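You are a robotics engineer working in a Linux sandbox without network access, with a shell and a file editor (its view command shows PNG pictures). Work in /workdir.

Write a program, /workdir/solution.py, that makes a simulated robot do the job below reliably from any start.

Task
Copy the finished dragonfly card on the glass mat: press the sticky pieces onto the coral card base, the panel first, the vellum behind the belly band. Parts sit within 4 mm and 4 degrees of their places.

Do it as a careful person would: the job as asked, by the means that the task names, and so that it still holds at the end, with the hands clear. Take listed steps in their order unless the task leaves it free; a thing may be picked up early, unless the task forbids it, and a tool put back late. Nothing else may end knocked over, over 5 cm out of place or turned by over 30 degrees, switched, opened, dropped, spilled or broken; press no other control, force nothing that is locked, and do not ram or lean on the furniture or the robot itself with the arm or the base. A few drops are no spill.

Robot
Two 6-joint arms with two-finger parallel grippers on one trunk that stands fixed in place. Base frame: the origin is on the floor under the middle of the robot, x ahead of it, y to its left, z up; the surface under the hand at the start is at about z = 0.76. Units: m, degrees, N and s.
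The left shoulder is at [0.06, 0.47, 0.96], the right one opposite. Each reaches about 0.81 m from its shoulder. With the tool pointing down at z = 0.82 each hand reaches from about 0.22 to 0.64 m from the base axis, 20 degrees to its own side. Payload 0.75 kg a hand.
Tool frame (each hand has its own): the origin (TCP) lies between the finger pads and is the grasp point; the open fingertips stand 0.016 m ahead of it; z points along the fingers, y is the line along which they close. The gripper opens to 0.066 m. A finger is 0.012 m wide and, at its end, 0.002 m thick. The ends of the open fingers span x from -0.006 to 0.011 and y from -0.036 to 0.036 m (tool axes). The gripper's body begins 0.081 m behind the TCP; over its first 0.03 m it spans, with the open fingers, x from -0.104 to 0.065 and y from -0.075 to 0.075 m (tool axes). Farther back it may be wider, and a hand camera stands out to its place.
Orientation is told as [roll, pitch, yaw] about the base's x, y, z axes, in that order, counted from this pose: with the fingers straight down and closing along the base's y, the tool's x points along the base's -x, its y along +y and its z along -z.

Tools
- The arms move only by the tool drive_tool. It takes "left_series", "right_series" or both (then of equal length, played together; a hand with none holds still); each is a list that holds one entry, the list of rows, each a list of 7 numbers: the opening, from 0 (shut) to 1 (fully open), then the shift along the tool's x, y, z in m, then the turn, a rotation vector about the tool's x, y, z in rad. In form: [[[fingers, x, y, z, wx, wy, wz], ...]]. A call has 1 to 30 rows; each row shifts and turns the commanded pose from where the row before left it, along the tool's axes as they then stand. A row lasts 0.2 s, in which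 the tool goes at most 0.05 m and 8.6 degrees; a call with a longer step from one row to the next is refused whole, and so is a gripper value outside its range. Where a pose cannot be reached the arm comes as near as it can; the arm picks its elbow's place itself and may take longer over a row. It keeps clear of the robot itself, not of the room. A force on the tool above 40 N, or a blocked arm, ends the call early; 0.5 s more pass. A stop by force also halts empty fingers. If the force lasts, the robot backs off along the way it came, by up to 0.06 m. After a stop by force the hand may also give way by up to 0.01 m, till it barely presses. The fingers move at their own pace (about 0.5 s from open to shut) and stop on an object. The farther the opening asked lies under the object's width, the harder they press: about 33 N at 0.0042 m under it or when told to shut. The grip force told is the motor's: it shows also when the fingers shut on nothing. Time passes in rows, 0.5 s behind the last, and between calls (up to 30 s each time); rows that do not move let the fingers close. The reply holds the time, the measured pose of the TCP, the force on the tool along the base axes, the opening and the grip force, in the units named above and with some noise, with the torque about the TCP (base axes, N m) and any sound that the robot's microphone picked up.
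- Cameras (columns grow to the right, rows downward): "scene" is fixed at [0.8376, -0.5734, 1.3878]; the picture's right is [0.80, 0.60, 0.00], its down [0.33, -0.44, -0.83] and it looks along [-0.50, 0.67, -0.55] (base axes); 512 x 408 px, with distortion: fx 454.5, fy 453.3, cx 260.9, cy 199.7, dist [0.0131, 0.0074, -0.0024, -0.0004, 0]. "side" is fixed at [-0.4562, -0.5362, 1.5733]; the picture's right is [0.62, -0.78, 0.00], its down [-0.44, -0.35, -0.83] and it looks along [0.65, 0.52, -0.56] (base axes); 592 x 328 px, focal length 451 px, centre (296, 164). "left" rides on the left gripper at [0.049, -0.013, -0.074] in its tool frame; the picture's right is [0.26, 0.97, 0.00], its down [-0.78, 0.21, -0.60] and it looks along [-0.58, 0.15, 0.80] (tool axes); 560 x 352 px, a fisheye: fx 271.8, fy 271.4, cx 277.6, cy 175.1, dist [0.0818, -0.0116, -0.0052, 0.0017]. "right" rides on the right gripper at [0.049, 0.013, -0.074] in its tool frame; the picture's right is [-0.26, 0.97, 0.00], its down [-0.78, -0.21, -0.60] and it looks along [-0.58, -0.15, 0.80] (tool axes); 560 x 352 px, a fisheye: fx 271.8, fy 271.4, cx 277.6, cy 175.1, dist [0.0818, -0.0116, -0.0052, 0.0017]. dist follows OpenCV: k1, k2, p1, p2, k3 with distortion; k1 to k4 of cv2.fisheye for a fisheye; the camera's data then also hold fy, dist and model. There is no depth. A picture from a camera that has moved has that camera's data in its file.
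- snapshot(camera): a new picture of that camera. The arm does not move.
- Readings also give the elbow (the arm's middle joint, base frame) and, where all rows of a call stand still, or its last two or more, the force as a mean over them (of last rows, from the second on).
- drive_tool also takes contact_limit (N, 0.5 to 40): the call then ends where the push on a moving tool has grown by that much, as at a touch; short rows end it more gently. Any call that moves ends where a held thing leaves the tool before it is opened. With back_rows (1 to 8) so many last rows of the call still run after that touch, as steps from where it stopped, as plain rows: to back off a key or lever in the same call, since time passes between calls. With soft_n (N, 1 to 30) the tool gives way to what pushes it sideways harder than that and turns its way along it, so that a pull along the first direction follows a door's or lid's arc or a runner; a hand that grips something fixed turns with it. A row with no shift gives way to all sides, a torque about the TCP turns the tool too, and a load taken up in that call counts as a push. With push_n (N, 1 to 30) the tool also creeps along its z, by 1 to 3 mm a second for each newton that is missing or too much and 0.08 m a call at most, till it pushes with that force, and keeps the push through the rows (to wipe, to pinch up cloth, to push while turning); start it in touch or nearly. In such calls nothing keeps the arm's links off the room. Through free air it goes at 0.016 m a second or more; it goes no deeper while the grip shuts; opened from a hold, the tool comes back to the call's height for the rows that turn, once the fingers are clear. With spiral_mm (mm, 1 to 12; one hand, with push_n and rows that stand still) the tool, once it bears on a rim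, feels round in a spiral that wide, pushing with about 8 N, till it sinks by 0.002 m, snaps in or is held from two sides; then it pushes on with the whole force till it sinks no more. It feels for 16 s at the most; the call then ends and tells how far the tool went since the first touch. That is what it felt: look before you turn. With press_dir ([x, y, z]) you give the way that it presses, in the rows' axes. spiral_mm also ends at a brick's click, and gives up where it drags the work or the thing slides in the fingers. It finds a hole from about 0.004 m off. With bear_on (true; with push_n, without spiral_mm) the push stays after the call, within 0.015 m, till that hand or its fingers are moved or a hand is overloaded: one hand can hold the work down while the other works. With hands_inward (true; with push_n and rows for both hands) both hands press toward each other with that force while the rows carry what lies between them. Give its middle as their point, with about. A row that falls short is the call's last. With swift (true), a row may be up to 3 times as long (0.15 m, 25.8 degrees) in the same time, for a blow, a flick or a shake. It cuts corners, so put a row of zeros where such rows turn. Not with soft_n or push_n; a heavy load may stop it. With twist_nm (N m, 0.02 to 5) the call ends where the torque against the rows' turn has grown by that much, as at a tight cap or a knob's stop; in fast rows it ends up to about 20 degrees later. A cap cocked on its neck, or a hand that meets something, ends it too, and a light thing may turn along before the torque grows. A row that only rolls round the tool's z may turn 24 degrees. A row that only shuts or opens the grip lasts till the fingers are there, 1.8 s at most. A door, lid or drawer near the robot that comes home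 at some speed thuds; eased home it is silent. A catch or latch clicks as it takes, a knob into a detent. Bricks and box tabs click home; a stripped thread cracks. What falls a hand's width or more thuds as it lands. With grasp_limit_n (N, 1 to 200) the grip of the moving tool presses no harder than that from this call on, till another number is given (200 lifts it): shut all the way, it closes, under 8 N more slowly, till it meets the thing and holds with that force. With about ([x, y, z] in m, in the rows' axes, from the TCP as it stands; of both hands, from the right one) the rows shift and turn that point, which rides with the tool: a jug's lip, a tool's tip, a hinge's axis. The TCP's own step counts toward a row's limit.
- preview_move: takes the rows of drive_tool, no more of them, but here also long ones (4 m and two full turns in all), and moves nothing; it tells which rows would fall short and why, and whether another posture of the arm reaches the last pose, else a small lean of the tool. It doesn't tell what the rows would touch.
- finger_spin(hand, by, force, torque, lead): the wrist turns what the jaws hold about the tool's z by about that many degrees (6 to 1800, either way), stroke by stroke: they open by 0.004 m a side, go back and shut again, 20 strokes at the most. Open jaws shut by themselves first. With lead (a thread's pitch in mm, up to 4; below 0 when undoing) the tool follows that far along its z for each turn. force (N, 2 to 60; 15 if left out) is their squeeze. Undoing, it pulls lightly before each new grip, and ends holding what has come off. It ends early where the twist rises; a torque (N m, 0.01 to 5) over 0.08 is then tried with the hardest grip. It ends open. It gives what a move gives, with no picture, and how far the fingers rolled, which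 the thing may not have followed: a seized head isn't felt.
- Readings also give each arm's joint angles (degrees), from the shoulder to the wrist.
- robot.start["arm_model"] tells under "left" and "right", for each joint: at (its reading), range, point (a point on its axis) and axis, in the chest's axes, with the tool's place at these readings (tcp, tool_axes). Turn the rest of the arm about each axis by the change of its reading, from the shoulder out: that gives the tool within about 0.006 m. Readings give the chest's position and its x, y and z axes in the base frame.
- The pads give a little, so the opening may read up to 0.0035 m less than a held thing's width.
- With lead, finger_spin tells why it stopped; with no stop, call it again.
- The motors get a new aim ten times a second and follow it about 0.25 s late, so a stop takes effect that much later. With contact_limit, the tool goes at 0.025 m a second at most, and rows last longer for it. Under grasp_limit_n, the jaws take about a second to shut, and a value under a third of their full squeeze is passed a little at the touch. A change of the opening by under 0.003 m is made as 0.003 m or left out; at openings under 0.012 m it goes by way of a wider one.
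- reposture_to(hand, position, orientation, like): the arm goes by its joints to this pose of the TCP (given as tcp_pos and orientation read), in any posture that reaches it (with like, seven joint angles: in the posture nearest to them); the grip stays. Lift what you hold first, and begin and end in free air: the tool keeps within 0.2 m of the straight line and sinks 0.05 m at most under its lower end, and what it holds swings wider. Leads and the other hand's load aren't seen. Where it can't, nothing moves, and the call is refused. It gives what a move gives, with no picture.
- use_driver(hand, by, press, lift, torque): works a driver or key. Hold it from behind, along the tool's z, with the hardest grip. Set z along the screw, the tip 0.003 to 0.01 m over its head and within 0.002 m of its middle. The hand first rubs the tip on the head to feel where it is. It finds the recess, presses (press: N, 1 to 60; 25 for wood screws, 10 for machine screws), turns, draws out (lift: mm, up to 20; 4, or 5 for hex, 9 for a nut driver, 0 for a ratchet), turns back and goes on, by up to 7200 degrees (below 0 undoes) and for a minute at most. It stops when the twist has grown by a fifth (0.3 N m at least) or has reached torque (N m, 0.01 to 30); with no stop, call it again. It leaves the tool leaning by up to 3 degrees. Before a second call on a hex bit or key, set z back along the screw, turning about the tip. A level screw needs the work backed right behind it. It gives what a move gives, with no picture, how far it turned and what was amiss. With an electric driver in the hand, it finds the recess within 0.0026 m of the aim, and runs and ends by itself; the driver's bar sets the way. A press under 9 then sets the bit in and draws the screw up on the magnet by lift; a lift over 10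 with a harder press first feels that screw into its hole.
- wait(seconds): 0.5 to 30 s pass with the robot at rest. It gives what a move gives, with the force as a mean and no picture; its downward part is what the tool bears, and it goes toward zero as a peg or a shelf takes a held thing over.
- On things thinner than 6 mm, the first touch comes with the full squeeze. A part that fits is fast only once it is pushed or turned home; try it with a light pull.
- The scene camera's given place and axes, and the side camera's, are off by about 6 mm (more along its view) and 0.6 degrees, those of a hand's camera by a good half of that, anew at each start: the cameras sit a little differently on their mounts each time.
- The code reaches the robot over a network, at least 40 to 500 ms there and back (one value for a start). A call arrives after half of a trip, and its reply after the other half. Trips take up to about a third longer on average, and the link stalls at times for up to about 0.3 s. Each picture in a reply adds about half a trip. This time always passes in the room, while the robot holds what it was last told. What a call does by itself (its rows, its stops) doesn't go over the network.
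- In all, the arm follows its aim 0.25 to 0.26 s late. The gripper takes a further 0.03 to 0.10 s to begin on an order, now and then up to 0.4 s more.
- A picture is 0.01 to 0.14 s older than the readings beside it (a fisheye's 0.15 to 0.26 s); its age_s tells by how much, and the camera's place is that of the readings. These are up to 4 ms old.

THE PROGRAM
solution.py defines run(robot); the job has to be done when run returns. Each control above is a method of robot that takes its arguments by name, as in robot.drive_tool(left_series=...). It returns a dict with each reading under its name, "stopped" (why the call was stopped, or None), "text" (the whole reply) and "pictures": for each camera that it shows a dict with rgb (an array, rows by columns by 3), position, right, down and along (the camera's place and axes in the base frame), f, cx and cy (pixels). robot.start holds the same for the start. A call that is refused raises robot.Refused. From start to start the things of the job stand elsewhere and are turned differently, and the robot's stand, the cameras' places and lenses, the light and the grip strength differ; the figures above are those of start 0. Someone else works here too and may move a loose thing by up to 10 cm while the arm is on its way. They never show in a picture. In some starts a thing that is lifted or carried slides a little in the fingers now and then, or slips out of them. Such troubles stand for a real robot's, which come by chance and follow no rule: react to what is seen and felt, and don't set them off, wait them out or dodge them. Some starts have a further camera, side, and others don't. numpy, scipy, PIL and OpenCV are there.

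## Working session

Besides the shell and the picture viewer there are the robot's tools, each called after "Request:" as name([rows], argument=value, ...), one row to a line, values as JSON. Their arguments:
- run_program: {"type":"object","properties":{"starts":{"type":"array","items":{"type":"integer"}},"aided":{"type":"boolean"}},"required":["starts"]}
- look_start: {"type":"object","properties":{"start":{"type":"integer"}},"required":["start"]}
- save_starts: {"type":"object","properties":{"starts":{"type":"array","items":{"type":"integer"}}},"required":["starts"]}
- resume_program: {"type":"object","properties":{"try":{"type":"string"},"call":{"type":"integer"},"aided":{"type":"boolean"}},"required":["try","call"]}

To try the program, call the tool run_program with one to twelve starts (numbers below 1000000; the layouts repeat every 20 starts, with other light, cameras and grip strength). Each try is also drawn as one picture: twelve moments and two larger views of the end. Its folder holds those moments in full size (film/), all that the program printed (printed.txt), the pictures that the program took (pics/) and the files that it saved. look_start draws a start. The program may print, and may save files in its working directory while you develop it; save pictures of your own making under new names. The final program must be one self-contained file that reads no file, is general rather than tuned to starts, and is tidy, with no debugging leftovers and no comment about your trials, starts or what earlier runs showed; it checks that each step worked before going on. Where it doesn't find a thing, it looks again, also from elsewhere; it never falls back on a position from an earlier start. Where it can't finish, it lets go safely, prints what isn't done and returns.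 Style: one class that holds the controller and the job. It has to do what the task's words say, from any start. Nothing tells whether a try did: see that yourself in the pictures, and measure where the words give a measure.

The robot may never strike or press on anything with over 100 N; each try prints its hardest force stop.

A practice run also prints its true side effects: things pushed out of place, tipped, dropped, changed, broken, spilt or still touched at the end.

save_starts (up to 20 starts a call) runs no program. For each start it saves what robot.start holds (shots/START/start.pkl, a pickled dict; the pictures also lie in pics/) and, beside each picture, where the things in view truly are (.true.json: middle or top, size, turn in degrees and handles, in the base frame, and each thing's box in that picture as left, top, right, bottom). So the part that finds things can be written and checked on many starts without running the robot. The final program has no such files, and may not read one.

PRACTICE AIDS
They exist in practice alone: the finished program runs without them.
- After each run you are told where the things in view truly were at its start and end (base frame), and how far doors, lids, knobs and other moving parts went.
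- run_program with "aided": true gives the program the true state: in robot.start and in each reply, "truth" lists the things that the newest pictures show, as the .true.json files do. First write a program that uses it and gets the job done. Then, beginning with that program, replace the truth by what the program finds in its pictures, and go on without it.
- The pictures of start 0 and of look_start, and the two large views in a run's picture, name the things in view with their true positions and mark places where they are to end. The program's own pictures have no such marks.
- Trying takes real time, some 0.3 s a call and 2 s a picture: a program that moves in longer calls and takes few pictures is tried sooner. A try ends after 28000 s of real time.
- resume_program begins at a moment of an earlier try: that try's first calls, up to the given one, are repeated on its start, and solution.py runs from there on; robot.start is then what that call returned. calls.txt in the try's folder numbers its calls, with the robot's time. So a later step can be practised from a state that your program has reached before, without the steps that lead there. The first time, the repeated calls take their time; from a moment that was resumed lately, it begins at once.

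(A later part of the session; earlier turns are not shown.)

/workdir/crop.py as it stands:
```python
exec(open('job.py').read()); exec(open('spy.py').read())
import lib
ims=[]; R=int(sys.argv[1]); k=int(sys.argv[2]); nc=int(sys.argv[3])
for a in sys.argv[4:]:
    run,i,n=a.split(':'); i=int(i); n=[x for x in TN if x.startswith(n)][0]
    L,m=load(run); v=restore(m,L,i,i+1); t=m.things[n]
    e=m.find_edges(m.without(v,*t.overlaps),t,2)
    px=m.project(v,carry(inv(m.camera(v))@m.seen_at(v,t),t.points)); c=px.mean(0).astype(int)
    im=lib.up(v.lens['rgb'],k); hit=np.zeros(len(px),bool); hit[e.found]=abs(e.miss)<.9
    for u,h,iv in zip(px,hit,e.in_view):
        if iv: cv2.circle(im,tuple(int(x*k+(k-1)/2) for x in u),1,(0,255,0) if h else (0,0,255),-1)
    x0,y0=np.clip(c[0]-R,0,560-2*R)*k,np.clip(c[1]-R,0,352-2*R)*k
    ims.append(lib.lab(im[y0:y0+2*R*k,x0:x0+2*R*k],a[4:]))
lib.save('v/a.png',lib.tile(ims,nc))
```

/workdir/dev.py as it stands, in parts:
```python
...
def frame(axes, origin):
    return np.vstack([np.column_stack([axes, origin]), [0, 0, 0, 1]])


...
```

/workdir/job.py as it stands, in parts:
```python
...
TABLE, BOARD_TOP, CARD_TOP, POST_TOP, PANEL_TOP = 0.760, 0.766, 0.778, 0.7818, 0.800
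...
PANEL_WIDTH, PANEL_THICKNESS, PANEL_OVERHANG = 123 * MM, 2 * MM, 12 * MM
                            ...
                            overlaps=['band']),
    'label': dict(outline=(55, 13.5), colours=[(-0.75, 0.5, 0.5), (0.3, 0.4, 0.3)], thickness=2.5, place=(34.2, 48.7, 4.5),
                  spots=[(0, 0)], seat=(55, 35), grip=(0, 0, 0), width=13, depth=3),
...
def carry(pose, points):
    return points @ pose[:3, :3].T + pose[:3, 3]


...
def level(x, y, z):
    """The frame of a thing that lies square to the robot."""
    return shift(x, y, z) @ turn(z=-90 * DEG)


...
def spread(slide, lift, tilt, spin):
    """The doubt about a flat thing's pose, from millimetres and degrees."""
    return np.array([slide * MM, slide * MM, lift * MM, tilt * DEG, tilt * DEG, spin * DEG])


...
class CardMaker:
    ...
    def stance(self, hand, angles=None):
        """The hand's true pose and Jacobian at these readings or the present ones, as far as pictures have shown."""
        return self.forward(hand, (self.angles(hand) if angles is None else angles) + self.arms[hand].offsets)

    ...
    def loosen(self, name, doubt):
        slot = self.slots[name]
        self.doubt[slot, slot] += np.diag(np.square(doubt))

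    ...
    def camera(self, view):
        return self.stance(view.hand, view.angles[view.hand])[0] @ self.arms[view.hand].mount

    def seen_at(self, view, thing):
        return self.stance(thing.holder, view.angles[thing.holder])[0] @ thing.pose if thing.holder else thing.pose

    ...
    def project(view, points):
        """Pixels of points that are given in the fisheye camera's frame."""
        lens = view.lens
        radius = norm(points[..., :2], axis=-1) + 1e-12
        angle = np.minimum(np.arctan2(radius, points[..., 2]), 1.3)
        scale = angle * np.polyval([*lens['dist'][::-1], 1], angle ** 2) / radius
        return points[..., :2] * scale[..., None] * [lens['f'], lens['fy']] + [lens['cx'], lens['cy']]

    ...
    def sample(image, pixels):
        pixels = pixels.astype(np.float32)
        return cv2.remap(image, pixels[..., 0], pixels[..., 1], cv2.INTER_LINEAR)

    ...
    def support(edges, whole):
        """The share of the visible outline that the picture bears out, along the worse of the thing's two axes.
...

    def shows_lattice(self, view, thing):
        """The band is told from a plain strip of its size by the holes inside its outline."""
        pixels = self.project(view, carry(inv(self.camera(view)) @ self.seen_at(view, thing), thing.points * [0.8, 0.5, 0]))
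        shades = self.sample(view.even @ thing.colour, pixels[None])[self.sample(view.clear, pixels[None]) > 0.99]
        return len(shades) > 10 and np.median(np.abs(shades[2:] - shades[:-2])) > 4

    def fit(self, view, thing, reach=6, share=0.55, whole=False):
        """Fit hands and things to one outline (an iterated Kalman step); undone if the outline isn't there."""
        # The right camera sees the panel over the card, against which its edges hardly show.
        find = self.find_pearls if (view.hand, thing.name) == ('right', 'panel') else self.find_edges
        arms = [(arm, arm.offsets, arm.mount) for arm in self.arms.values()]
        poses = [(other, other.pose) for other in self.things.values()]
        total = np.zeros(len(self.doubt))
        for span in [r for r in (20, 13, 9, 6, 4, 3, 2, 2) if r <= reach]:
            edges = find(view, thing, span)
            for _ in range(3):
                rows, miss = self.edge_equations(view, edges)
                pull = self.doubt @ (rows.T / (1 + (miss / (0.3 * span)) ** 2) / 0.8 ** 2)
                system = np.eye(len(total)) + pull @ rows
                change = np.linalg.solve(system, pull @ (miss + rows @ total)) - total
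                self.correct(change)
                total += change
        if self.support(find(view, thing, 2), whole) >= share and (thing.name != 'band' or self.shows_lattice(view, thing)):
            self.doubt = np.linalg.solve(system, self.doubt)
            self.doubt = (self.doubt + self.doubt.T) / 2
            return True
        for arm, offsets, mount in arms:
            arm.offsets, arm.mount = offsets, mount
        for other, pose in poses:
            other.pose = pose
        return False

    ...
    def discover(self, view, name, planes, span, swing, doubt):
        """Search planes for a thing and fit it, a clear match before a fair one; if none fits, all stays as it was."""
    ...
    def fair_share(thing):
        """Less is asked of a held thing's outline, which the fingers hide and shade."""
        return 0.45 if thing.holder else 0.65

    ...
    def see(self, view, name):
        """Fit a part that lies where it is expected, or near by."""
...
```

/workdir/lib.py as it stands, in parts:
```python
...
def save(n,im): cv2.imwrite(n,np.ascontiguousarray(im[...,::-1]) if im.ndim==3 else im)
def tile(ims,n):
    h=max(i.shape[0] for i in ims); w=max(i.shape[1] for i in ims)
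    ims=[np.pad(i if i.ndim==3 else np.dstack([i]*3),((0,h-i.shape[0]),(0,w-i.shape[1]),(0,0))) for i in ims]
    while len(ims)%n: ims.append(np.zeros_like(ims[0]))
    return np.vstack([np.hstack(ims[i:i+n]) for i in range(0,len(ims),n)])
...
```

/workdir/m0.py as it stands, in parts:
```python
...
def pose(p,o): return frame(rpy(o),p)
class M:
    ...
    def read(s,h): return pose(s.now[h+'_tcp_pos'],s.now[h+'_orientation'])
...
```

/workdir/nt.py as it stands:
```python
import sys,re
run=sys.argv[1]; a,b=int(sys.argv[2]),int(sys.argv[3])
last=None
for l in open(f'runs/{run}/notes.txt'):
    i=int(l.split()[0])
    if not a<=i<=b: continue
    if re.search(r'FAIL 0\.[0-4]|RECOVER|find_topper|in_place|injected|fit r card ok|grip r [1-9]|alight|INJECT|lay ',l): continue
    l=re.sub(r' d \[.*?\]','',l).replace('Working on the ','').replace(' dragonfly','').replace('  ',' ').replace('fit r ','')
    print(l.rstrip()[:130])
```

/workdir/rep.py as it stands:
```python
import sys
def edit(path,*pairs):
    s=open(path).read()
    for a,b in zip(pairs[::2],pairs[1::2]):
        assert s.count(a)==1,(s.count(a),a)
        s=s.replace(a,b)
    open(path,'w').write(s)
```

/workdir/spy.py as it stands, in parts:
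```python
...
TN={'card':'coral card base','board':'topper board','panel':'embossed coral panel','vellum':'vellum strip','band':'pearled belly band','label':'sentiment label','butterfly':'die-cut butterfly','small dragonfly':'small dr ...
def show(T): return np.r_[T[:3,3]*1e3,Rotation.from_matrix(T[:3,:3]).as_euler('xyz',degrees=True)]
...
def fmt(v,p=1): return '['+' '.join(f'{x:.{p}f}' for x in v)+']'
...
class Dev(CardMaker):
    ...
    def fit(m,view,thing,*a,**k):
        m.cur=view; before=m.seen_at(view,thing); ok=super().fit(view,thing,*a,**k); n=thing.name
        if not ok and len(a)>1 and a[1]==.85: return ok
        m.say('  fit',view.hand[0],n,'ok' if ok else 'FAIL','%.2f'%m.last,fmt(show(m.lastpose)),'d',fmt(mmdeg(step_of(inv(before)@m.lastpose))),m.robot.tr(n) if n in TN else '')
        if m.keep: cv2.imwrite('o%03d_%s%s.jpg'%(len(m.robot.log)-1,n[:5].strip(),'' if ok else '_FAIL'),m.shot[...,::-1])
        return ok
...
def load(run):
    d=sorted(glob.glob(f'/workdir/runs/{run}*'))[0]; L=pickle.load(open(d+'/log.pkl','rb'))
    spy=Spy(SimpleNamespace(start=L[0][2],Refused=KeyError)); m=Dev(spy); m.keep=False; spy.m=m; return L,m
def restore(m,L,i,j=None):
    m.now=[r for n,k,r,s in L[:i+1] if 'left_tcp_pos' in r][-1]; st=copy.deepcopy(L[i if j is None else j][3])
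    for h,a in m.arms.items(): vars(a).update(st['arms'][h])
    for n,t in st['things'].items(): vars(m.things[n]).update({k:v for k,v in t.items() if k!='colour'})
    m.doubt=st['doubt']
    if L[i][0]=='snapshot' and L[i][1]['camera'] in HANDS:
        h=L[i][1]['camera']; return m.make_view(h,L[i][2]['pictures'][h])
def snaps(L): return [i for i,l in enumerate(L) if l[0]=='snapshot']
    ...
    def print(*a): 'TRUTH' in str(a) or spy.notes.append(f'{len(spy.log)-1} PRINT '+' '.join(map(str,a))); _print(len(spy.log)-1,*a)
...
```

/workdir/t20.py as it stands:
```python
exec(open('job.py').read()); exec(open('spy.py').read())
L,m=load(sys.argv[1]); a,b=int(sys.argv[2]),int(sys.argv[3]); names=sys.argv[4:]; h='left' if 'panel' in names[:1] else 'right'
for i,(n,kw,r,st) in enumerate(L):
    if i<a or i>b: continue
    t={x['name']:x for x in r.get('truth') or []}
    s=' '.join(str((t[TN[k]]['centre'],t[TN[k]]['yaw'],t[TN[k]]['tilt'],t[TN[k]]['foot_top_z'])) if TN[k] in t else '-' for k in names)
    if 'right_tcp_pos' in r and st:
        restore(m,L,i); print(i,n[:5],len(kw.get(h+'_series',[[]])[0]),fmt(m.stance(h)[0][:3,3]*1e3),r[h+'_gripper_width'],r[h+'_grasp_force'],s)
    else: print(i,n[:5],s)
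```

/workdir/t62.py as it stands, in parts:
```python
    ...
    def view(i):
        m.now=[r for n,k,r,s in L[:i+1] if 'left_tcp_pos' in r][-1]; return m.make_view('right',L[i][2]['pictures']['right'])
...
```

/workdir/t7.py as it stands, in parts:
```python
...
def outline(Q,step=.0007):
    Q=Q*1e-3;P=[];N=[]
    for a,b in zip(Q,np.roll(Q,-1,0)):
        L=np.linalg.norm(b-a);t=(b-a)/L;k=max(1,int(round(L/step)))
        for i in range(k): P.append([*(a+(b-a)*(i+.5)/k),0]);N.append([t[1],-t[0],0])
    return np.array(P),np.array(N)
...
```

```bash
cd /workdir && echo 39 label; python nt.py 056_start39 180 232 | head -14; echo 45 label; python nt.py 056_start45 189 290 | head -24; echo 46 label;  python nt.py 056_start46 322 391 | head -16; echo 44 butt; python nt.py 056_start44 154 190 | head -14; echo 39 butt;  python nt.py 056_start39 264 340 | head -24
```

```text
39 label
180  grip r 0.0 -> 0.0 25.7
180 FELL label 0.61 T[0.425, -0.011, 0.761] -89.0 t0
185  label ok 0.84 [527.7 32.8 784.1 11.4 -11.8 -95.5] T[0.425, -0.011, 0.761] -89.0 t0
187  label ok 0.69 [536.4 41.2 781.9 13.1 -10.3 -90.3] T[0.425, -0.011, 0.761] -89.0 t0
187 pick label t=380
190  label ok 0.69 [537.4 41.5 777.5 9.5 -4.6 -90.7] T[0.425, -0.011, 0.761] -89.0 t0
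199  grip r 0.0 -> 0.0 25.6
199 PRINT label: the fingers missed the label.
204  label FAIL 0.58 [538.0 40.8 777.8 9.7 -4.2 -90.7] T[0.425, -0.011, 0.761] -89.0 t0
204  label ok 0.88 [562.3 58.4 778.9 8.0 -0.1 -90.5] T[0.425, -0.011, 0.761] -89.0 t0
204 pick label t=414
207  label ok 0.86 [562.4 58.3 778.2 5.9 1.7 -90.2] T[0.425, -0.011, 0.761] -89.0 t0
215  grip r 0.0 -> 0.0 13.8
215 PRINT label: the fingers missed the label.
45 label
189  grip r 0.0 -> 0.0 16.2
189 FELL label 0.48 T[0.416, -0.034, 0.769] -114.0 t0
194  label ok 0.89 [521.9 21.8 783.0 10.8 -10.9 -95.2] T[0.416, -0.034, 0.769] -114.0 t0
196  label ok 0.73 [523.2 23.0 786.6 4.9 -11.6 -89.5] T[0.416, -0.034, 0.769] -114.0 t0
196 pick label t=448
199 PRINT label: the label was not where it had been.
204  label ok 0.90 [522.1 49.6 783.4 12.0 -12.9 -95.8] T[0.416, -0.034, 0.769] -114.0 t0
206  label FAIL 0.50 [527.9 34.3 783.7 16.8 -12.9 -90.5] T[0.416, -0.034, 0.769] -114.0 t0
206  label FAIL 0.62 [528.3 54.6 780.0 15.6 -10.0 -90.6] T[0.416, -0.034, 0.769] -114.0 t0
206  label ok 0.81 [528.4 49.1 780.5 15.1 -10.4 -90.6] T[0.416, -0.034, 0.769] -114.0 t0
206 pick label t=468
209  label ok 0.67 [528.7 48.9 778.3 14.6 -5.6 -90.5] T[0.416, -0.034, 0.769] -114.0 t0
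215  grip r 0.0 -> 0.0 0.2
215 PRINT label: the fingers missed the label.
221  label ok 0.81 [529.2 48.1 778.4 15.3 -4.6 -90.4] T[0.416, -0.034, 0.769] -114.0 t0
221 pick label t=497
224  label ok 0.80 [529.2 48.3 778.0 16.0 -3.4 -90.5] T[0.416, -0.034, 0.769] -114.0 t0
230  grip r 0.0 -> 0.0 25.3
230 PRINT label: the fingers missed the label.
236  label ok 0.65 [530.0 47.6 778.7 15.6 -3.3 -90.3] T[0.416, -0.034, 0.769] -114.0 t0
236 pick label t=526
239  label ok 0.81 [529.9 48.2 778.2 15.8 -2.3 -90.5] T[0.416, -0.034, 0.769] -114.0 t0
248  grip r 0.0 -> 0.0 0.8
248 PRINT label: the fingers missed the label.
46 label
322  grip r 0.0 -> 0.0 15.4
322 FELL label 0.25 T[0.419, -0.036, 0.769] -90.0 t17
327  label FAIL 0.50 [420.5 -37.1 779.2 -1.7 -1.9 -89.8] T[0.419, -0.036, 0.769] -90.0 t17
327  label FAIL 0.50 [420.7 -37.2 773.6 1.0 -2.8 -89.9] T[0.419, -0.036, 0.769] -90.0 t17
327  label FAIL 0.50 [339.4 -141.8 777.0 16.0 -1.1 -89.8] T[0.419, -0.036, 0.769] -90.0 t17
327  label FAIL 0.50 [337.2 -144.0 764.3 11.2 -0.6 -89.9] T[0.419, -0.036, 0.769] -90.0 t17
327  label FAIL 0.50 [420.7 -37.3 775.3 1.3 -2.7 -89.8] T[0.419, -0.036, 0.769] -90.0 t17
329  label FAIL 0.63 [419.8 -38.6 779.2 -1.0 -1.5 -90.0] T[0.419, -0.036, 0.769] -90.0 t17
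329  label FAIL 0.57 [420.0 -35.7 772.1 1.3 -1.8 -90.0] T[0.419, -0.036, 0.769] -90.0 t17
329  label FAIL 0.50 [420.1 -41.0 771.2 2.1 -22.0 -91.1] T[0.419, -0.036, 0.769] -90.0 t17
329  label FAIL 0.50 [338.8 -141.1 777.0 16.8 0.9 -90.3] T[0.419, -0.036, 0.769] -90.0 t17
329  label FAIL 0.50 [336.0 -178.0 764.0 11.8 -0.5 -90.0] T[0.419, -0.036, 0.769] -90.0 t17
329  label FAIL 0.50 [338.4 -176.3 776.5 16.4 -0.9 -89.9] T[0.419, -0.036, 0.769] -90.0 t17
329  label FAIL 0.50 [336.1 -138.6 764.1 12.2 0.6 -90.2] T[0.419, -0.036, 0.769] -90.0 t17
331  label FAIL 0.50 [421.1 -35.7 778.0 -2.2 -2.0 -89.8] T[0.419, -0.036, 0.769] -90.0 t17
331  label FAIL 0.50 [421.4 -38.6 771.6 1.3 -1.8 -89.7] T[0.419, -0.036, 0.769] -90.0 t17
44 butt
154  grip r 0.0 -> 0.0 9.4
154 FELL butterfly 0.25 T[0.388, -0.25, 0.784] -91.0 t0
159  butterfly FAIL 0.64 [386.8 -255.0 797.1 -1.0 1.0 -90.9] T[0.388, -0.25, 0.784] -91.0 t0
159  butterfly FAIL 0.56 [447.0 -289.8 761.6 -29.1 7.1 -65.8] T[0.388, -0.25, 0.784] -91.0 t0
159  butterfly FAIL 0.55 [446.0 -289.3 773.8 12.1 15.5 23.3] T[0.388, -0.25, 0.784] -91.0 t0
159  butterfly FAIL 0.53 [444.6 -327.6 764.0 30.4 -4.4 113.0] T[0.388, -0.25, 0.784] -91.0 t0
159  butterfly FAIL 0.63 [386.5 -254.4 791.2 -5.8 2.7 -90.6] T[0.388, -0.25, 0.784] -91.0 t0
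159  butterfly ok 0.89 [386.6 -254.6 792.4 0.1 -0.4 -90.9] T[0.388, -0.25, 0.784] -91.0 t0
161  butterfly ok 1.00 [387.1 -254.0 789.0 1.2 0.4 -90.9] T[0.388, -0.25, 0.784] -91.0 t0
161 pick butterfly t=320
164  butterfly ok 0.89 [386.7 -254.0 788.2 2.1 -0.1 -90.9] T[0.388, -0.25, 0.784] -91.0 t0
170  grip r 0.0 -> 0.004 6.2
170 PRINT butterfly: the fingers missed the butterfly.
179  butterfly FAIL 0.57 [448.6 -283.3 759.4 -24.6 13.7 -62.8] T[0.38, -0.24, 0.777] -91.0 t67
39 butt
264  grip r 0.0 -> 0.0 25.4
264 FELL butterfly 0.29 T[0.357, -0.141, 0.771] -85.0 t17
269  butterfly ok 0.97 [360.7 -148.5 785.6 -3.1 2.3 -85.9] T[0.357, -0.141, 0.771] -85.0 t17
271  butterfly ok 1.00 [358.9 -145.5 779.1 -5.6 5.9 -85.9] T[0.357, -0.141, 0.771] -85.0 t17
271 pick butterfly t=569
274  butterfly ok 1.00 [357.3 -145.6 776.7 -10.0 4.8 -85.9] T[0.357, -0.141, 0.771] -85.0 t17
286  grip r 0.0 -> 0.0 24.2
286 PRINT butterfly: the fingers missed the butterfly.
292  butterfly ok 0.90 [355.8 -147.5 777.0 -10.2 5.7 -84.3] T[0.355, -0.144, 0.77] -84.0 t0
292 pick butterfly t=635
295  butterfly ok 0.86 [355.4 -147.4 776.6 -7.3 3.4 -83.8] T[0.355, -0.144, 0.77] -84.0 t0
304  grip r 0.0 -> 0.0152 3.8
304 PRINT butterfly: the fingers missed the butterfly.
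310  butterfly ok 0.91 [349.9 -148.7 776.1 -2.7 5.8 -47.7] T[0.349, -0.146, 0.77] -48.0 t0
310 pick butterfly t=685
313  butterfly ok 0.90 [349.4 -148.6 775.9 -0.5 3.0 -47.7] T[0.349, -0.146, 0.77] -48.0 t0
315 TRUTH MOVED topper board [0.357, -0.192, 0.771] -84.0 [0.352, -0.186, 0.771] -84.0
315 PRINT 315 TRUTH MOVED topper board [0.357, -0.192, 0.771] -84.0 [0.352, -0.186, 0.771] -84.0
319 STOPPED stopped in row 8 (right hand): the force on the tool passed its limit at 42 N (the readings are from after the stop); 
319 PRINT butterfly: stopped in row 8 (right hand): the force on the tool passed its limit at 42 N (the readings are from after th
325  butterfly ok 0.91 [342.8 -144.1 776.9 -0.2 3.0 -48.0] T[0.343, -0.142, 0.77] -48.0 t0
325 pick butterfly t=724
328 PRINT butterfly: the butterfly was not where it had been.
333  butterfly ok 0.95 [348.4 -145.5 785.1 6.4 -1.8 -49.0] T[0.346, -0.141, 0.77] -49.0 t0
```

```bash
cd /workdir && python - <<'E'
import pickle,lib,numpy as np
ims=[]
for run,i in (('056_start46',327),('056_start39',185),('056_start36',261),('056_start45',194),('056_start36',263),('056_start43',337)):
    L=pickle.load(open(f'runs/{run}/log.pkl','rb'))
    ims.append(lib.lab(L[i][2]['pictures']['right']['rgb'].copy(),f'{run[-2:]}:{i}'))
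lib.save('v/a.png',lib.tile(ims,3))
E
```

```text
(no output)
```

View /workdir/v/a.png

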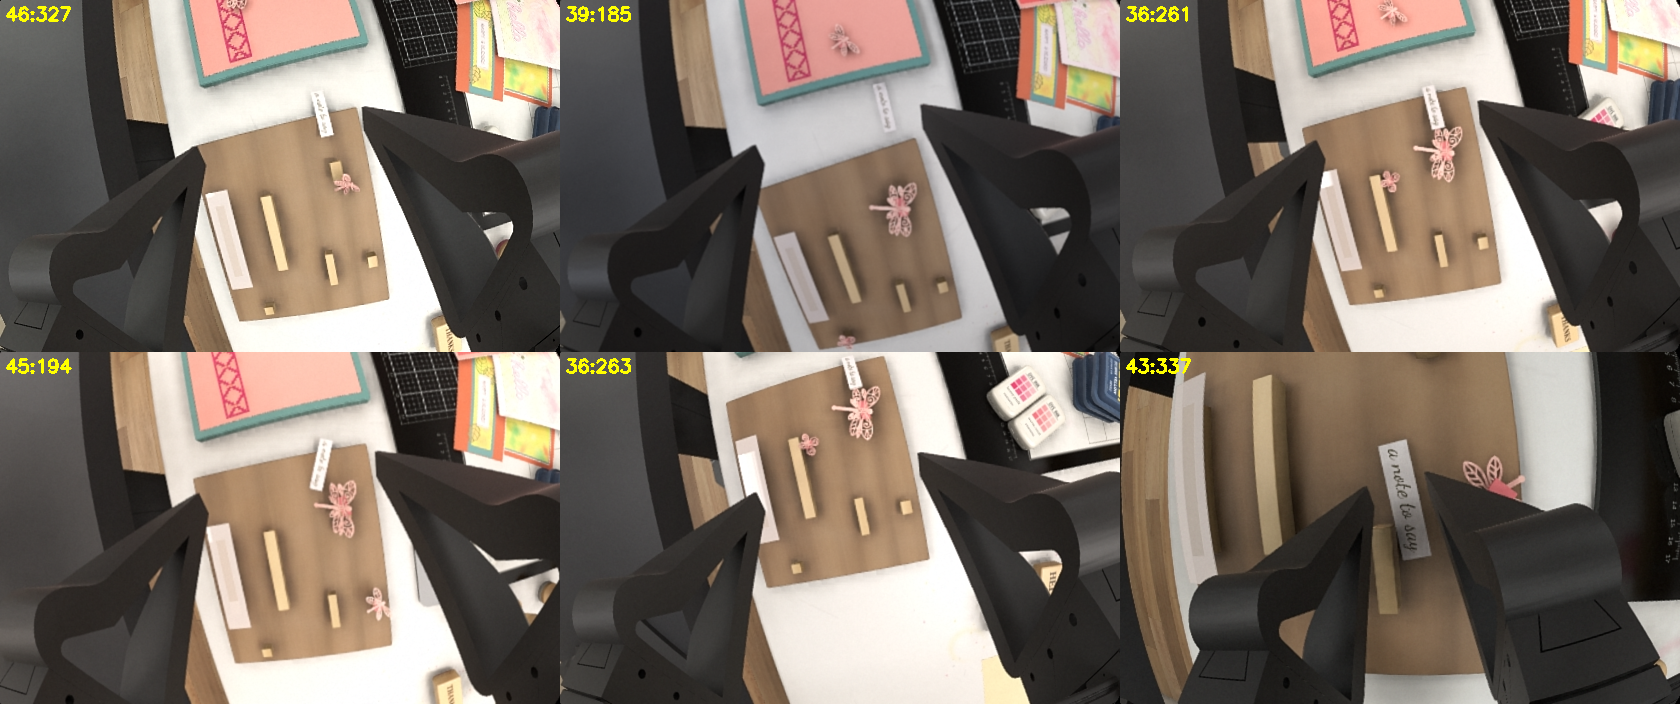

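```bash
cd /workdir && cat job.py spy.py > dev.py && cat > t65.py <<'E'
from dev import *
import re,os
res={}
for d in sorted(glob.glob('runs/056_*')+glob.glob('runs/055_start2[1379]')):
    L,m=load(os.path.basename(d))
    for l in open(d+'/notes.txt'):
        g=re.match(r'(\d+)\s+fit r (label|band) ok \S+ \[(\S+) (\S+) .*T\[(\S+), (\S+),',l)
        if not g: continue
        i=int(g[1]); n=g[2]; true=np.hypot(float(g[3])-1e3*float(g[5]),float(g[4])-1e3*float(g[6]))<16
        if i+1>=len(L): continue
        v=restore(m,L,i,i+1); t=m.things[n]
        if abs(m.seen_at(v,t)[0,3]*1e3-float(g[3]))>2: continue
        px=m.project(v,carry(inv(m.camera(v))@m.seen_at(v,t),t.points*[.7,.3,0]))[None]
        s=m.sample(v.even.sum(axis=2),px)[m.sample(v.clear,px)>.99]
        if len(s)<10: res.setdefault((n,true,bool(t.holder)),[]).append(-1); continue
        res.setdefault((n,true,bool(t.holder)),[]).append(np.abs(s[2:]-s[:-2]).mean())
for k,v in sorted(res.items()): v=np.sort(v); print(k,len(v),v[:8].round(1),np.median(v).round(1),v[-6:].round(1))
E
python t65.py
```

```text
Traceback (most recent call last):
  File "/workdir/t65.py", line 1, in <module>
    from dev import *
  File "/workdir/dev.py", line 15, in <module>
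    from scipy.optimize import lsq_linear
  File "scipy/linalg/_cythonized_array_utils.pyx", line 11, in init scipy.linalg._cythonized_array_utils
  File "/workdir/nt.py", line 2, in <module>
    run=sys.argv[1]; a,b=int(sys.argv[2]),int(sys.argv[3])
        ~~~~~~~~^^^
IndexError: list index out of range
```

```bash
cd /workdir && mv nt.py notes_of.py && rm -rf __pycache__ && python t65.py
```

```text
('band', np.False_, False) 32 [2.6 3.1 3.2 3.2 3.5 3.5 3.5 3.6] 4.2 [  4.6   5.4   5.8  11.5  16.2 123.1]
('band', np.True_, False) 121 [ 5.9  8.1 14.7 15.  16.7 17.1 17.2 17.5] 34.3 [56.3 56.4 57.1 57.8 59.4 61.3]
('band', np.True_, True) 4 [87.2 87.6 87.7 88.1] 87.7 [87.2 87.6 87.7 88.1]
('label', np.False_, False) 39 [23.6 47.1 47.6 49.5 60.5 60.6 64.3 66. ] 93.4 [112.1 115.5 127.  127.1 143.4 154. ]
('label', np.True_, False) 116 [ 6.7  8.6  9.   9.   9.1  9.1  9.3 10.2] 34.5 [53.2 53.5 54.9 56.2 57.9 59.7]
('label', np.True_, True) 3 [52.1 52.5 52.6] 52.5 [52.1 52.5 52.6]
```

```bash
cd /workdir && python crop.py 60 3 5 056_start39:185:label 056_start39:187:label 056_start39:204:label 056_start45:194:label 056_start45:221:label
```

```text
(no output)
```

View /workdir/v/a.png

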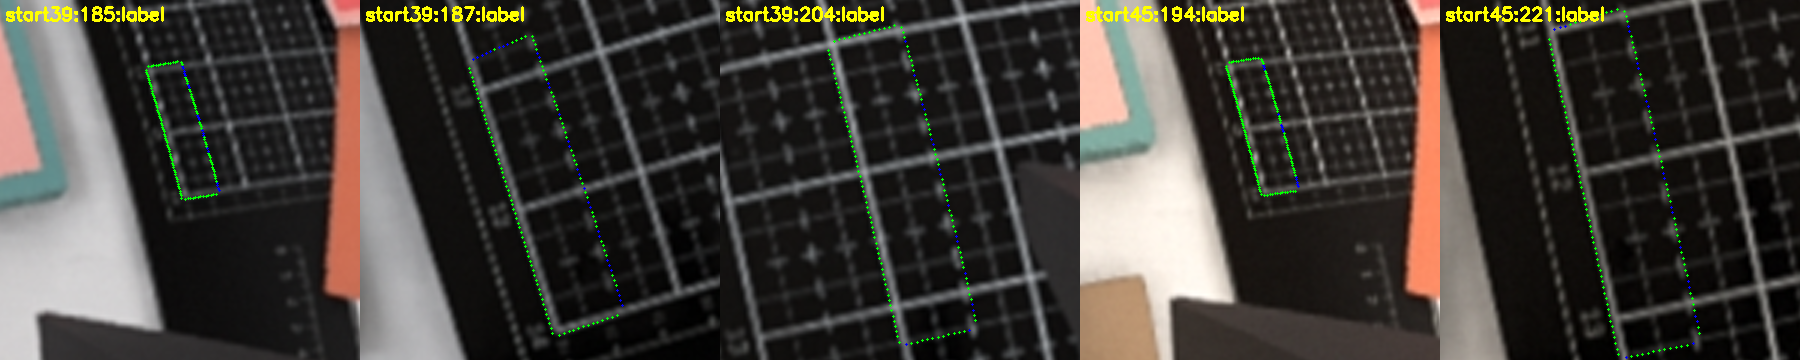

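```bash
cd /workdir && cat > t65.py <<'E'
from dev import *
import re,os
res={}
for d in sorted(glob.glob('runs/056_*')+glob.glob('runs/055_start2[1379]')):
    L,m=load(os.path.basename(d)); cache={}
    for l in open(d+'/notes.txt'):
        g=re.match(r'(\d+)\s+fit r (label|band) \w+ (\S+) \[(.*?)\] .*T\[(\S+), (\S+),',l)
        if not g or float(g[3])<.45: continue
        i=int(g[1]); n=g[2]; p=np.array(g[4].split(),float); true=np.hypot(p[0]-1e3*float(g[5]),p[1]-1e3*float(g[6]))<16
        if i+1>=len(L): continue
        v=restore(m,L,i,i+1); t=m.things[n]
        P=frame(Rotation.from_euler('xyz',p[3:],degrees=True).as_matrix(),p[:3]/1e3)
        px=m.project(v,carry(inv(m.camera(v))@P,t.points*np.array([.8,.6,0])*np.c_[np.ones(len(t.points)),np.arange(len(t.points))%3/2,np.ones(len(t.points))]))[None]
        cl=m.sample(v.clear,px)>.99
        s=m.sample(v.even@t.colours[-1],px)[cl]; b=m.sample(v.rgb.max(axis=2),px)[cl]
        if len(s)<10: continue
        res.setdefault((n,bool(true)),[]).append((np.ptp(np.percentile(s,[10,90])),np.median(b)/np.percentile(v.rgb.max(axis=2),95),d[-2:]+':'+str(i)))
for k,v in sorted(res.items()):
    a=np.array([x[:2] for x in v]); lit=a[:,1]>.25
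    print(k,len(v),'bright',np.sort(a[:,1])[[0,1,2,3]].round(2),np.sort(a[~lit,1])[-3:].round(2),'pattern',np.percentile(a[lit,0],[0,2,5,25,50,75,95,98,100]).round(0))
    if not k[1]: print([(x[2],round(x[0])) for x in v if x[1]>.25 and x[0]>14][:40])
E
python t65.py
```

```text
('band', False) 40 bright [0.06 0.11 0.63 0.65] [0.06 0.11] pattern [ 1.  1.  1.  2.  2.  2. 26. 26. 26.]
[('23:217', 26), ('23:217', 26), ('23:275', 26), ('23:283', 25)]
('band', True) 127 bright [0.4  0.44 0.44 0.45] [] pattern [18. 27. 28. 45. 52. 62. 66. 67. 72.]
('label', False) 106 bright [0.05 0.07 0.07 0.07] [0.13 0.14 0.15] pattern [ 4.  5.  5.  8. 15. 36. 61. 65. 67.]
[('36:265', 58), ('36:265', 67), ('42:173', 16), ('42:173', 65), ('44:297', 46), ('44:297', 39), ('44:297', 32), ('44:329', 19), ('44:329', 18), ('44:329', 16), ('44:329', 21), ('44:333', 18), ('44:333', 59), ('44:333', 25), ('44:333', 58), ('44:345', 19), ('44:345', 19), ('44:345', 21), ('44:345', 20), ('44:349', 42), ('44:349', 49), ('44:349', 54), ('44:349', 35), ('44:349', 56), ('46:329', 15), ('46:345', 19), ('46:345', 64), ('46:345', 60), ('46:361', 20), ('46:361', 61), ('46:361', 60)]
('label', True) 173 bright [0.37 0.37 0.39 0.51] [] pattern [20. 26. 36. 45. 51. 58. 66. 70. 75.]
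```

```bash
cd /workdir && python - <<'E'
from rep import edit
edit('job.py',
'''    def shows_lattice(self, view, thing):
        """The band is told from a plain strip of its size by the holes inside its outline."""
        pixels = self.project(view, carry(inv(self.camera(view)) @ self.seen_at(view, thing), thing.points * [0.8, 0.5, 0]))
        shades = self.sample(view.even @ thing.colour, pixels[None])[self.sample(view.clear, pixels[None]) > 0.99]
        return len(shades) > 10 and np.median(np.abs(shades[2:] - shades[:-2])) > 4
''','''    def shows_pattern(self, view, thing):
        """Lattice and lettering tell the band and the label from plain strips, and brightness from the mat's grid."""
        inside = thing.points * np.array([[(0.8, 0.6, 0)], [(0.8, 0.3, 0)], [(0.8, 0, 0)]])
        pixels = self.project(view, carry(inv(self.camera(view)) @ self.seen_at(view, thing), inside))
        clear, light = self.sample(view.clear, pixels) > 0.99, view.rgb.max(axis=2)
        shades, lights = (self.sample(image, pixels)[clear] for image in (view.even @ thing.colours[-1], light))
        return (clear.any() and np.ptp(np.percentile(shades, [10, 90])) > 13
                and np.median(lights) > 0.2 * np.percentile(light, 95))
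''',
'''        if self.support(find(view, thing, 2), whole) >= share and (thing.name != 'band' or self.shows_lattice(view, thing)):
''','''        patterned = thing.name not in ('band', 'label') or self.shows_pattern(view, thing)
        if patterned and self.support(find(view, thing, 2), whole) >= share:
''',
'''        """Less is asked of a held thing's outline, which the fingers hide and shade."""
        return 0.45 if thing.holder else 0.65''','''        """Less is asked of a held thing, which the fingers hide, and of the label, which is as white as the table."""
        return 0.45 if thing.holder or thing.name == 'label' else 0.65''')
edit('spy.py',"m.cur=view; before","m.cur=view; m.last=-1; m.lastpose=m.seen_at(view,thing); m.shot=view.lens['rgb']; before")
E
cat job.py spy.py > dev.py; cat > t66.py <<'E'
from dev import *
cases=[('056_start46',327,'label'),('056_start39',185,'label'),('056_start36',261,'label'),('056_start45',194,'label'),('056_start44',329,'label'),('056_start43',185,'small dragonfly'),('056_start46',257,'small dragonfly'),('056_start36',97,'butterfly'),('056_start41',163,'butterfly'),('056_start37',113,'small dragonfly')]
for tilt in (6,15):
  for run,i,n in cases:
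    L,m=load(run); i=[j for j in snaps(L) if j>=i-1][0]; v=restore(m,L,i); t=m.things[n]
    tr=[x for l in L[:i+1] for x in l[2].get('truth') or [] if x['name']==TN[n]][-1]
    spot=(.39,m.stance('right')[0][1,3]+.03)
    planes=[level(*spot,h+t.thickness) for h in (CARD_TOP+PANEL_THICKNESS,BOARD_TOP)]
    for k,t.colour in enumerate(t.colours):
        ok=m.discover(v,n,planes,(.12,.14),np.pi/2 if n=='label' else np.pi,spread(3,6,tilt,4))
        if ok: break
    print(tilt,run[-2:],i,n[:5],ok,k,'%.2f'%m.last,fmt(show(t.pose)) if ok else '',tr['centre'],tr['yaw'],tr['tilt'])
E
python t66.py
```

```text
6 46 327 label True 0 0.50 [420.5 -37.0 779.2 -1.7 -1.9 -89.8] [0.419, -0.036, 0.769] -90.0 17
6 39 185 label False 1 0.12  [0.425, -0.011, 0.761] -89.0 0
6 36 261 label True 0 0.50 [411.2 -149.3 784.2 -0.2 -3.3 -89.0] [0.417, -0.149, 0.777] -90.0 25
6 45 194 label True 0 0.73 [416.3 -34.8 776.0 -1.4 -5.0 -114.8] [0.416, -0.034, 0.769] -114.0 0
6 44 329 label True 1 0.50 [388.3 -234.1 773.4 14.0 -1.9 -91.2] [0.465, -0.123, 0.768] -91.0 13
6 43 185 small False 1 0.23  [0.452, -0.262, 0.78] -80.0 41
6 46 257 small True 0 0.75 [429.7 -119.9 780.9 12.9 -26.5 -98.0] [0.428, -0.116, 0.782] -91.0 49
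6 36 97 butte True 0 0.82 [348.6 -221.9 783.8 5.5 7.5 -96.0] [0.352, -0.218, 0.775] -92.0 38
6 41 163 butte False 1 0.53  [0.31, -0.252, 0.778] -26.0 78
6 37 113 small True 0 0.87 [437.1 -133.0 783.1 -24.1 5.9 -87.8] [0.434, -0.13, 0.778] -87.0 34
15 46 327 label True 0 0.50 [420.4 -37.2 781.1 -7.1 -7.7 -90.2] [0.419, -0.036, 0.769] -90.0 17
15 39 185 label False 1 0.00  [0.425, -0.011, 0.761] -89.0 0
15 36 261 label True 0 0.50 [411.2 -150.1 783.7 -1.9 -14.8 -89.3] [0.417, -0.149, 0.777] -90.0 25
15 45 194 label True 0 0.73 [416.3 -35.1 779.9 -9.8 -8.1 -114.8] [0.416, -0.034, 0.769] -114.0 0
15 44 329 label True 1 0.50 [388.2 -233.5 779.1 19.4 -4.8 -91.1] [0.465, -0.123, 0.768] -91.0 13
15 43 185 small False 1 0.23  [0.452, -0.262, 0.78] -80.0 41
15 46 257 small True 0 0.78 [429.7 -119.9 780.9 16.0 -29.3 -99.9] [0.428, -0.116, 0.782] -91.0 49
15 36 97 butte True 0 0.80 [348.8 -222.3 785.4 10.0 10.4 -96.0] [0.352, -0.218, 0.775] -92.0 38
15 41 163 butte False 1 0.53  [0.31, -0.252, 0.778] -26.0 78
15 37 113 small True 0 0.93 [437.1 -133.1 783.6 -28.0 8.1 -87.5] [0.434, -0.13, 0.778] -87.0 34
```

```bash
cd /workdir && python - <<'E'
from rep import edit
edit('job.py',"colours=[(-0.75, 0.5, 0.5), (0.3, 0.4, 0.3)]","colours=[(-0.75, 0.5, 0.5)]","(view.even @ thing.colours[-1], light)","(view.even[..., 1], light)")
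E
cat job.py spy.py > dev.py; sed -i 's/v.even@t.colours\[-1\]/v.even[...,1]/' t65.py; python t65.py | cut -c1-300; cat > t67.py <<'E'
from dev import *
import re,os
# every far->close pair of the drop runs: refit with a loosened prior
rows=[]
for d in sorted(glob.glob('runs/056_*')):
    L,m=load(os.path.basename(d)); lines=open(d+'/notes.txt').read().split('\n'); 
    for k,l in enumerate(lines):
        g=re.match(r'(\d+) FELL (.*?) \d',l)
        if not g: continue
        n=g[2]; ok=[int(x.split()[0]) for x in lines[k:] if f'fit r {n} ok' in x][:3]
        if len(ok)<3 or ok[2]-ok[0]>8 or ok[0]-int(g[1])>6: continue
        tr=[x for l in L[:ok[1]+1] for x in l[2].get('truth') or [] if x['name']==TN[n]][-1]
        t=m.things[n]; out=[]
        for extra in (0,15):
            v=restore(m,L,ok[1]); m.loosen(n,spread(2,4,15,2)*(extra>0)); a=m.see(v,n); s=m.last; P=t.pose
            keep=t.pose,m.doubt,copy.deepcopy(m.arms['right'].offsets)
            v=restore(m,L,ok[2]); t.pose,m.doubt,m.arms['right'].offsets=keep
            b=m.fit(v,t); 
            out.append((np.degrees(np.arccos(t.pose[2,2])),(t.pose[2,3]-t.thickness/2-tr['centre'][2])*1e3,s,m.last,np.degrees(np.arcsin((t.pose@t.grip)[2,1]))))
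        if norm(t.pose[:2,3]-tr['centre'][:2])<.02: rows.append((n[:5],tr['tilt'],*out))
for n in ('band','large','label','small','butte'):
    R=[r for r in rows if r[0]==n]
    for j in (2,3):
        e=np.array([(r[j][0]-r[1],r[j][1]) for r in R]); print(n,len(R),'tilt rms %.1f z mean %.1f rms %.1f'%(np.sqrt((e[:,0]**2).mean()),e[:,1].mean(),e[:,1].std()),end=' | ')
    print()
for r in rows:
    if r[1]>=20: print(r[0],r[1],fmt(r[2],2),fmt(r[3],2))
E
python t67.py
```

```text
('band', False) 40 bright [0.06 0.11 0.63 0.65] [0.06 0.11] pattern [ 3.  3.  3.  4.  5.  6. 19. 35. 45.]
[('23:217', 45), ('23:283', 31), ('23:357', 14), ('23:368', 17)]
('band', True) 127 bright [0.4  0.44 0.44 0.45] [] pattern [ 18.  21.  34.  58.  70.  79.  89. 100. 103.]
('label', False) 106 bright [0.05 0.07 0.07 0.07] [0.13 0.14 0.15] pattern [ 4.  4.  5. 10. 15. 37. 63. 67. 72.]
[('36:265', 59), ('36:265', 72), ('42:173', 14), ('42:173', 67), ('44:297', 46), ('44:297', 39), ('44:297', 33), ('44:329', 20), ('44:329', 19), ('44:329', 17), ('44:329', 21), ('44:333', 18), ('44:333', 60), ('44:333', 25), ('44:333', 60), ('44:345', 21), ('44:345', 20), ('44:345', 22), ('44:345', 
('label', True) 173 bright [0.37 0.37 0.39 0.51] [] pattern [20. 27. 35. 45. 51. 56. 65. 70. 74.]
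band 23 tilt rms 1.8 z mean -0.5 rms 0.6 | band 23 tilt rms 0.8 z mean -0.5 rms 0.6 | 
large 14 tilt rms 4.2 z mean 1.7 rms 2.5 | large 14 tilt rms 1.6 z mean 0.6 rms 1.6 | 
label 15 tilt rms 5.6 z mean -0.5 rms 1.5 | label 15 tilt rms 3.7 z mean -0.2 rms 0.8 | 
small 16 tilt rms 7.5 z mean 0.8 rms 4.1 | small 16 tilt rms 9.8 z mean 1.3 rms 3.8 | 
butte 16 tilt rms 3.8 z mean 1.8 rms 2.9 | butte 16 tilt rms 3.1 z mean 1.6 rms 2.9 | 
large 20 [5.91 7.22 0.08 0.46 0.26] [19.86 -0.51 0.08 0.62 -6.46]
butte 40 [34.94 -1.41 0.89 0.93 6.18] [35.99 -0.60 0.92 0.95 6.41]
label 20 [19.80 0.89 1.00 1.00 -2.25] [20.20 0.71 1.00 1.00 -2.91]
label 24 [23.83 0.15 1.00 1.00 -1.54] [24.19 0.01 1.00 1.00 -2.31]
small 35 [33.28 -0.93 0.96 0.94 -15.65] [34.30 -1.10 0.96 0.94 -16.59]
small 22 [20.63 0.22 0.98 0.95 -5.89] [21.55 0.09 1.00 0.95 -6.87]
large 23 [19.82 0.43 0.55 0.64 12.83] [23.48 -0.14 0.55 0.66 14.27]
label 28 [11.72 -5.45 0.69 0.69 2.38] [24.05 -0.95 1.00 1.00 12.42]
small 40 [22.94 -0.90 0.25 0.60 -20.84] [44.27 4.93 0.67 0.33 -44.21]
small 49 [25.03 -6.38 0.21 0.66 1.23] [11.78 -0.27 0.21 0.96 11.78]
```

```bash
cd /workdir && python t20.py 056_start39 274 286 butterfly board | cut -c1-170; python t20.py 056_start39 313 320 butterfly board | cut -c1-170; grep -B14 STOPPED runs/056_start37/notes.txt | cut -c1-150 | tail -16
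```

```text
274 snaps ([0.357, -0.141, 0.771], -85.0, 17, [0.766, 0.777]) ([0.363, -0.181, 0.771], -84.0, 0, [0.76, 0.782])
275 drive 30 [362.9 -142.2 779.9] 0.0287 0.1 ([0.357, -0.141, 0.771], -85.0, 17, [0.766, 0.777]) ([0.363, -0.181, 0.771], -84.0, 0, [0.76, 0.782])
276 drive 16 [368.2 -138.7 782.9] 0.0287 0.1 ([0.357, -0.142, 0.771], -85.0, 17, [0.766, 0.777]) ([0.363, -0.181, 0.771], -84.0, 0, [0.76, 0.782])
277 drive 30 [360.0 -142.5 777.9] 0.0287 0.0 ([0.357, -0.142, 0.771], -85.0, 14, [0.766, 0.776]) ([0.363, -0.181, 0.771], -84.0, 0, [0.76, 0.782])
278 drive 7 [365.0 -139.2 781.6] 0.0287 0.1 ([0.357, -0.142, 0.771], -84.0, 12, [0.766, 0.776]) ([0.363, -0.181, 0.771], -84.0, 0, [0.76, 0.782])
279 drive 30 [359.8 -144.4 777.4] 0.029 0.1 ([0.356, -0.143, 0.771], -84.0, 6, [0.767, 0.774]) ([0.362, -0.182, 0.771], -84.0, 0, [0.76, 0.782])
280 drive 2 [364.8 -142.0 780.8] 0.0287 0.1 ([0.356, -0.143, 0.771], -84.0, 5, [0.767, 0.774]) ([0.362, -0.183, 0.771], -84.0, 0, [0.76, 0.782])
281 drive 29 [364.5 -137.9 781.9] 0.0287 0.0 ([0.356, -0.143, 0.771], -84.0, 5, [0.767, 0.774]) ([0.362, -0.183, 0.771], -84.0, 0, [0.76, 0.782])
282 drive 30 [362.1 -140.7 780.6] 0.0287 0.0 ([0.355, -0.144, 0.77], -84.0, 0, [0.768, 0.772]) ([0.361, -0.184, 0.771], -84.0, 0, [0.76, 0.782])
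283 drive 6 [365.8 -136.9 781.3] 0.0287 0.0 ([0.355, -0.144, 0.77], -84.0, 0, [0.768, 0.772]) ([0.361, -0.184, 0.771], -84.0, 0, [0.76, 0.782])
284 drive 5 [368.3 -131.6 783.8] 0.0287 0.0 ([0.355, -0.144, 0.77], -84.0, 0, [0.768, 0.772]) ([0.361, -0.184, 0.771], -84.0, 0, [0.76, 0.782])
285 drive 6 [363.0 -132.9 776.5] 0.0287 0.1 ([0.355, -0.144, 0.77], -84.0, 0, [0.768, 0.772]) ([0.361, -0.184, 0.771], -84.0, 0, [0.76, 0.782])
286 drive 1 [362.7 -133.3 775.7] 0.0 24.2 ([0.355, -0.144, 0.77], -84.0, 0, [0.768, 0.772]) ([0.361, -0.184, 0.771], -84.0, 0, [0.76, 0.782])
313 snaps ([0.349, -0.146, 0.77], -48.0, 0, [0.768, 0.772]) ([0.358, -0.189, 0.771], -83.0, 0, [0.76, 0.782])
314 drive 30 [363.4 -197.7 772.8] 0.0271 0.0 ([0.348, -0.149, 0.77], -48.0, 0, [0.768, 0.772]) ([0.357, -0.192, 0.771], -84.0, 0, [0.76, 0.782])
315 drive 30 [358.6 -187.3 772.1] 0.0271 0.0 ([0.343, -0.143, 0.77], -48.0, 0, [0.768, 0.772]) ([0.352, -0.186, 0.771], -84.0, 0, [0.76, 0.782])
316 drive 6 [357.1 -179.0 772.5] 0.0281 0.0 ([0.342, -0.14, 0.77], -48.0, 0, [0.768, 0.772]) ([0.35, -0.183, 0.771], -84.0, 0, [0.76, 0.782])
317 drive 10 [358.9 -188.5 771.9] 0.0277 0.0 ([0.342, -0.142, 0.77], -48.0, 0, [0.768, 0.772]) ([0.351, -0.185, 0.771], -84.0, 0, [0.76, 0.782])
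318 drive 10 [363.7 -197.9 771.2] 0.0274 0.0 ([0.342, -0.142, 0.77], -48.0, 0, [0.768, 0.772]) ([0.351, -0.185, 0.771], -84.0, 0, [0.76, 0.782])
319 drive 12 [369.7 -205.5 771.9] 0.029 1.4 ([0.343, -0.142, 0.77], -48.0, 0, [0.768, 0.772]) ([0.351, -0.186, 0.771], -84.0, 0, [0.76, 0.782])
320 drive 1 [370.8 -205.1 772.3] 0.037 0.0 ([0.343, -0.142, 0.77], -48.0, 0, [0.768, 0.772]) ([0.351, -0.186, 0.771], -84.0, 0, [0.76, 0.782])
--
392  in_place butterfly False [408.8 -126.3 -6.5 25.2 17.9 -36.8]
392 pick butterfly t=1051
393   grip r 28.5 -> 0.0291 0.1
395   fit r butterfly ok 1.00 [319.7 -279.5 776.9 19.2 24.0 -123.4] d [-0.3 0.1 -1.0 0.5 -0.4 -0.2] T[0.322, -0.278, 0.773] -122.0 t36
415   alight 20 [-2.4 0.9 5.5 -12.0 19.3 30.3]
417   grip r 0.0 -> 0.0 18.8
417 PRINT Working on the butterfly: the fingers missed the butterfly.
417 give_up t=1155
417 RECOVER
418   grip r 8.0 -> 0.0081 0.0
419 attach large dragonfly t=1160
419 find_topper large dragonfly t=1160
420 TRUTH MOVED topper board [0.368, -0.163, 0.771] -81.0 [0.371, -0.157, 0.771] -81.0
420 PRINT 420 TRUTH MOVED topper board [0.368, -0.163, 0.771] -81.0 [0.371, -0.157, 0.771] -81.0
420 STOPPED stopped in row 8 (right hand): the force on the tool passed its limit at 40 N (the readings are from after the stop); the commanded pose i
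```

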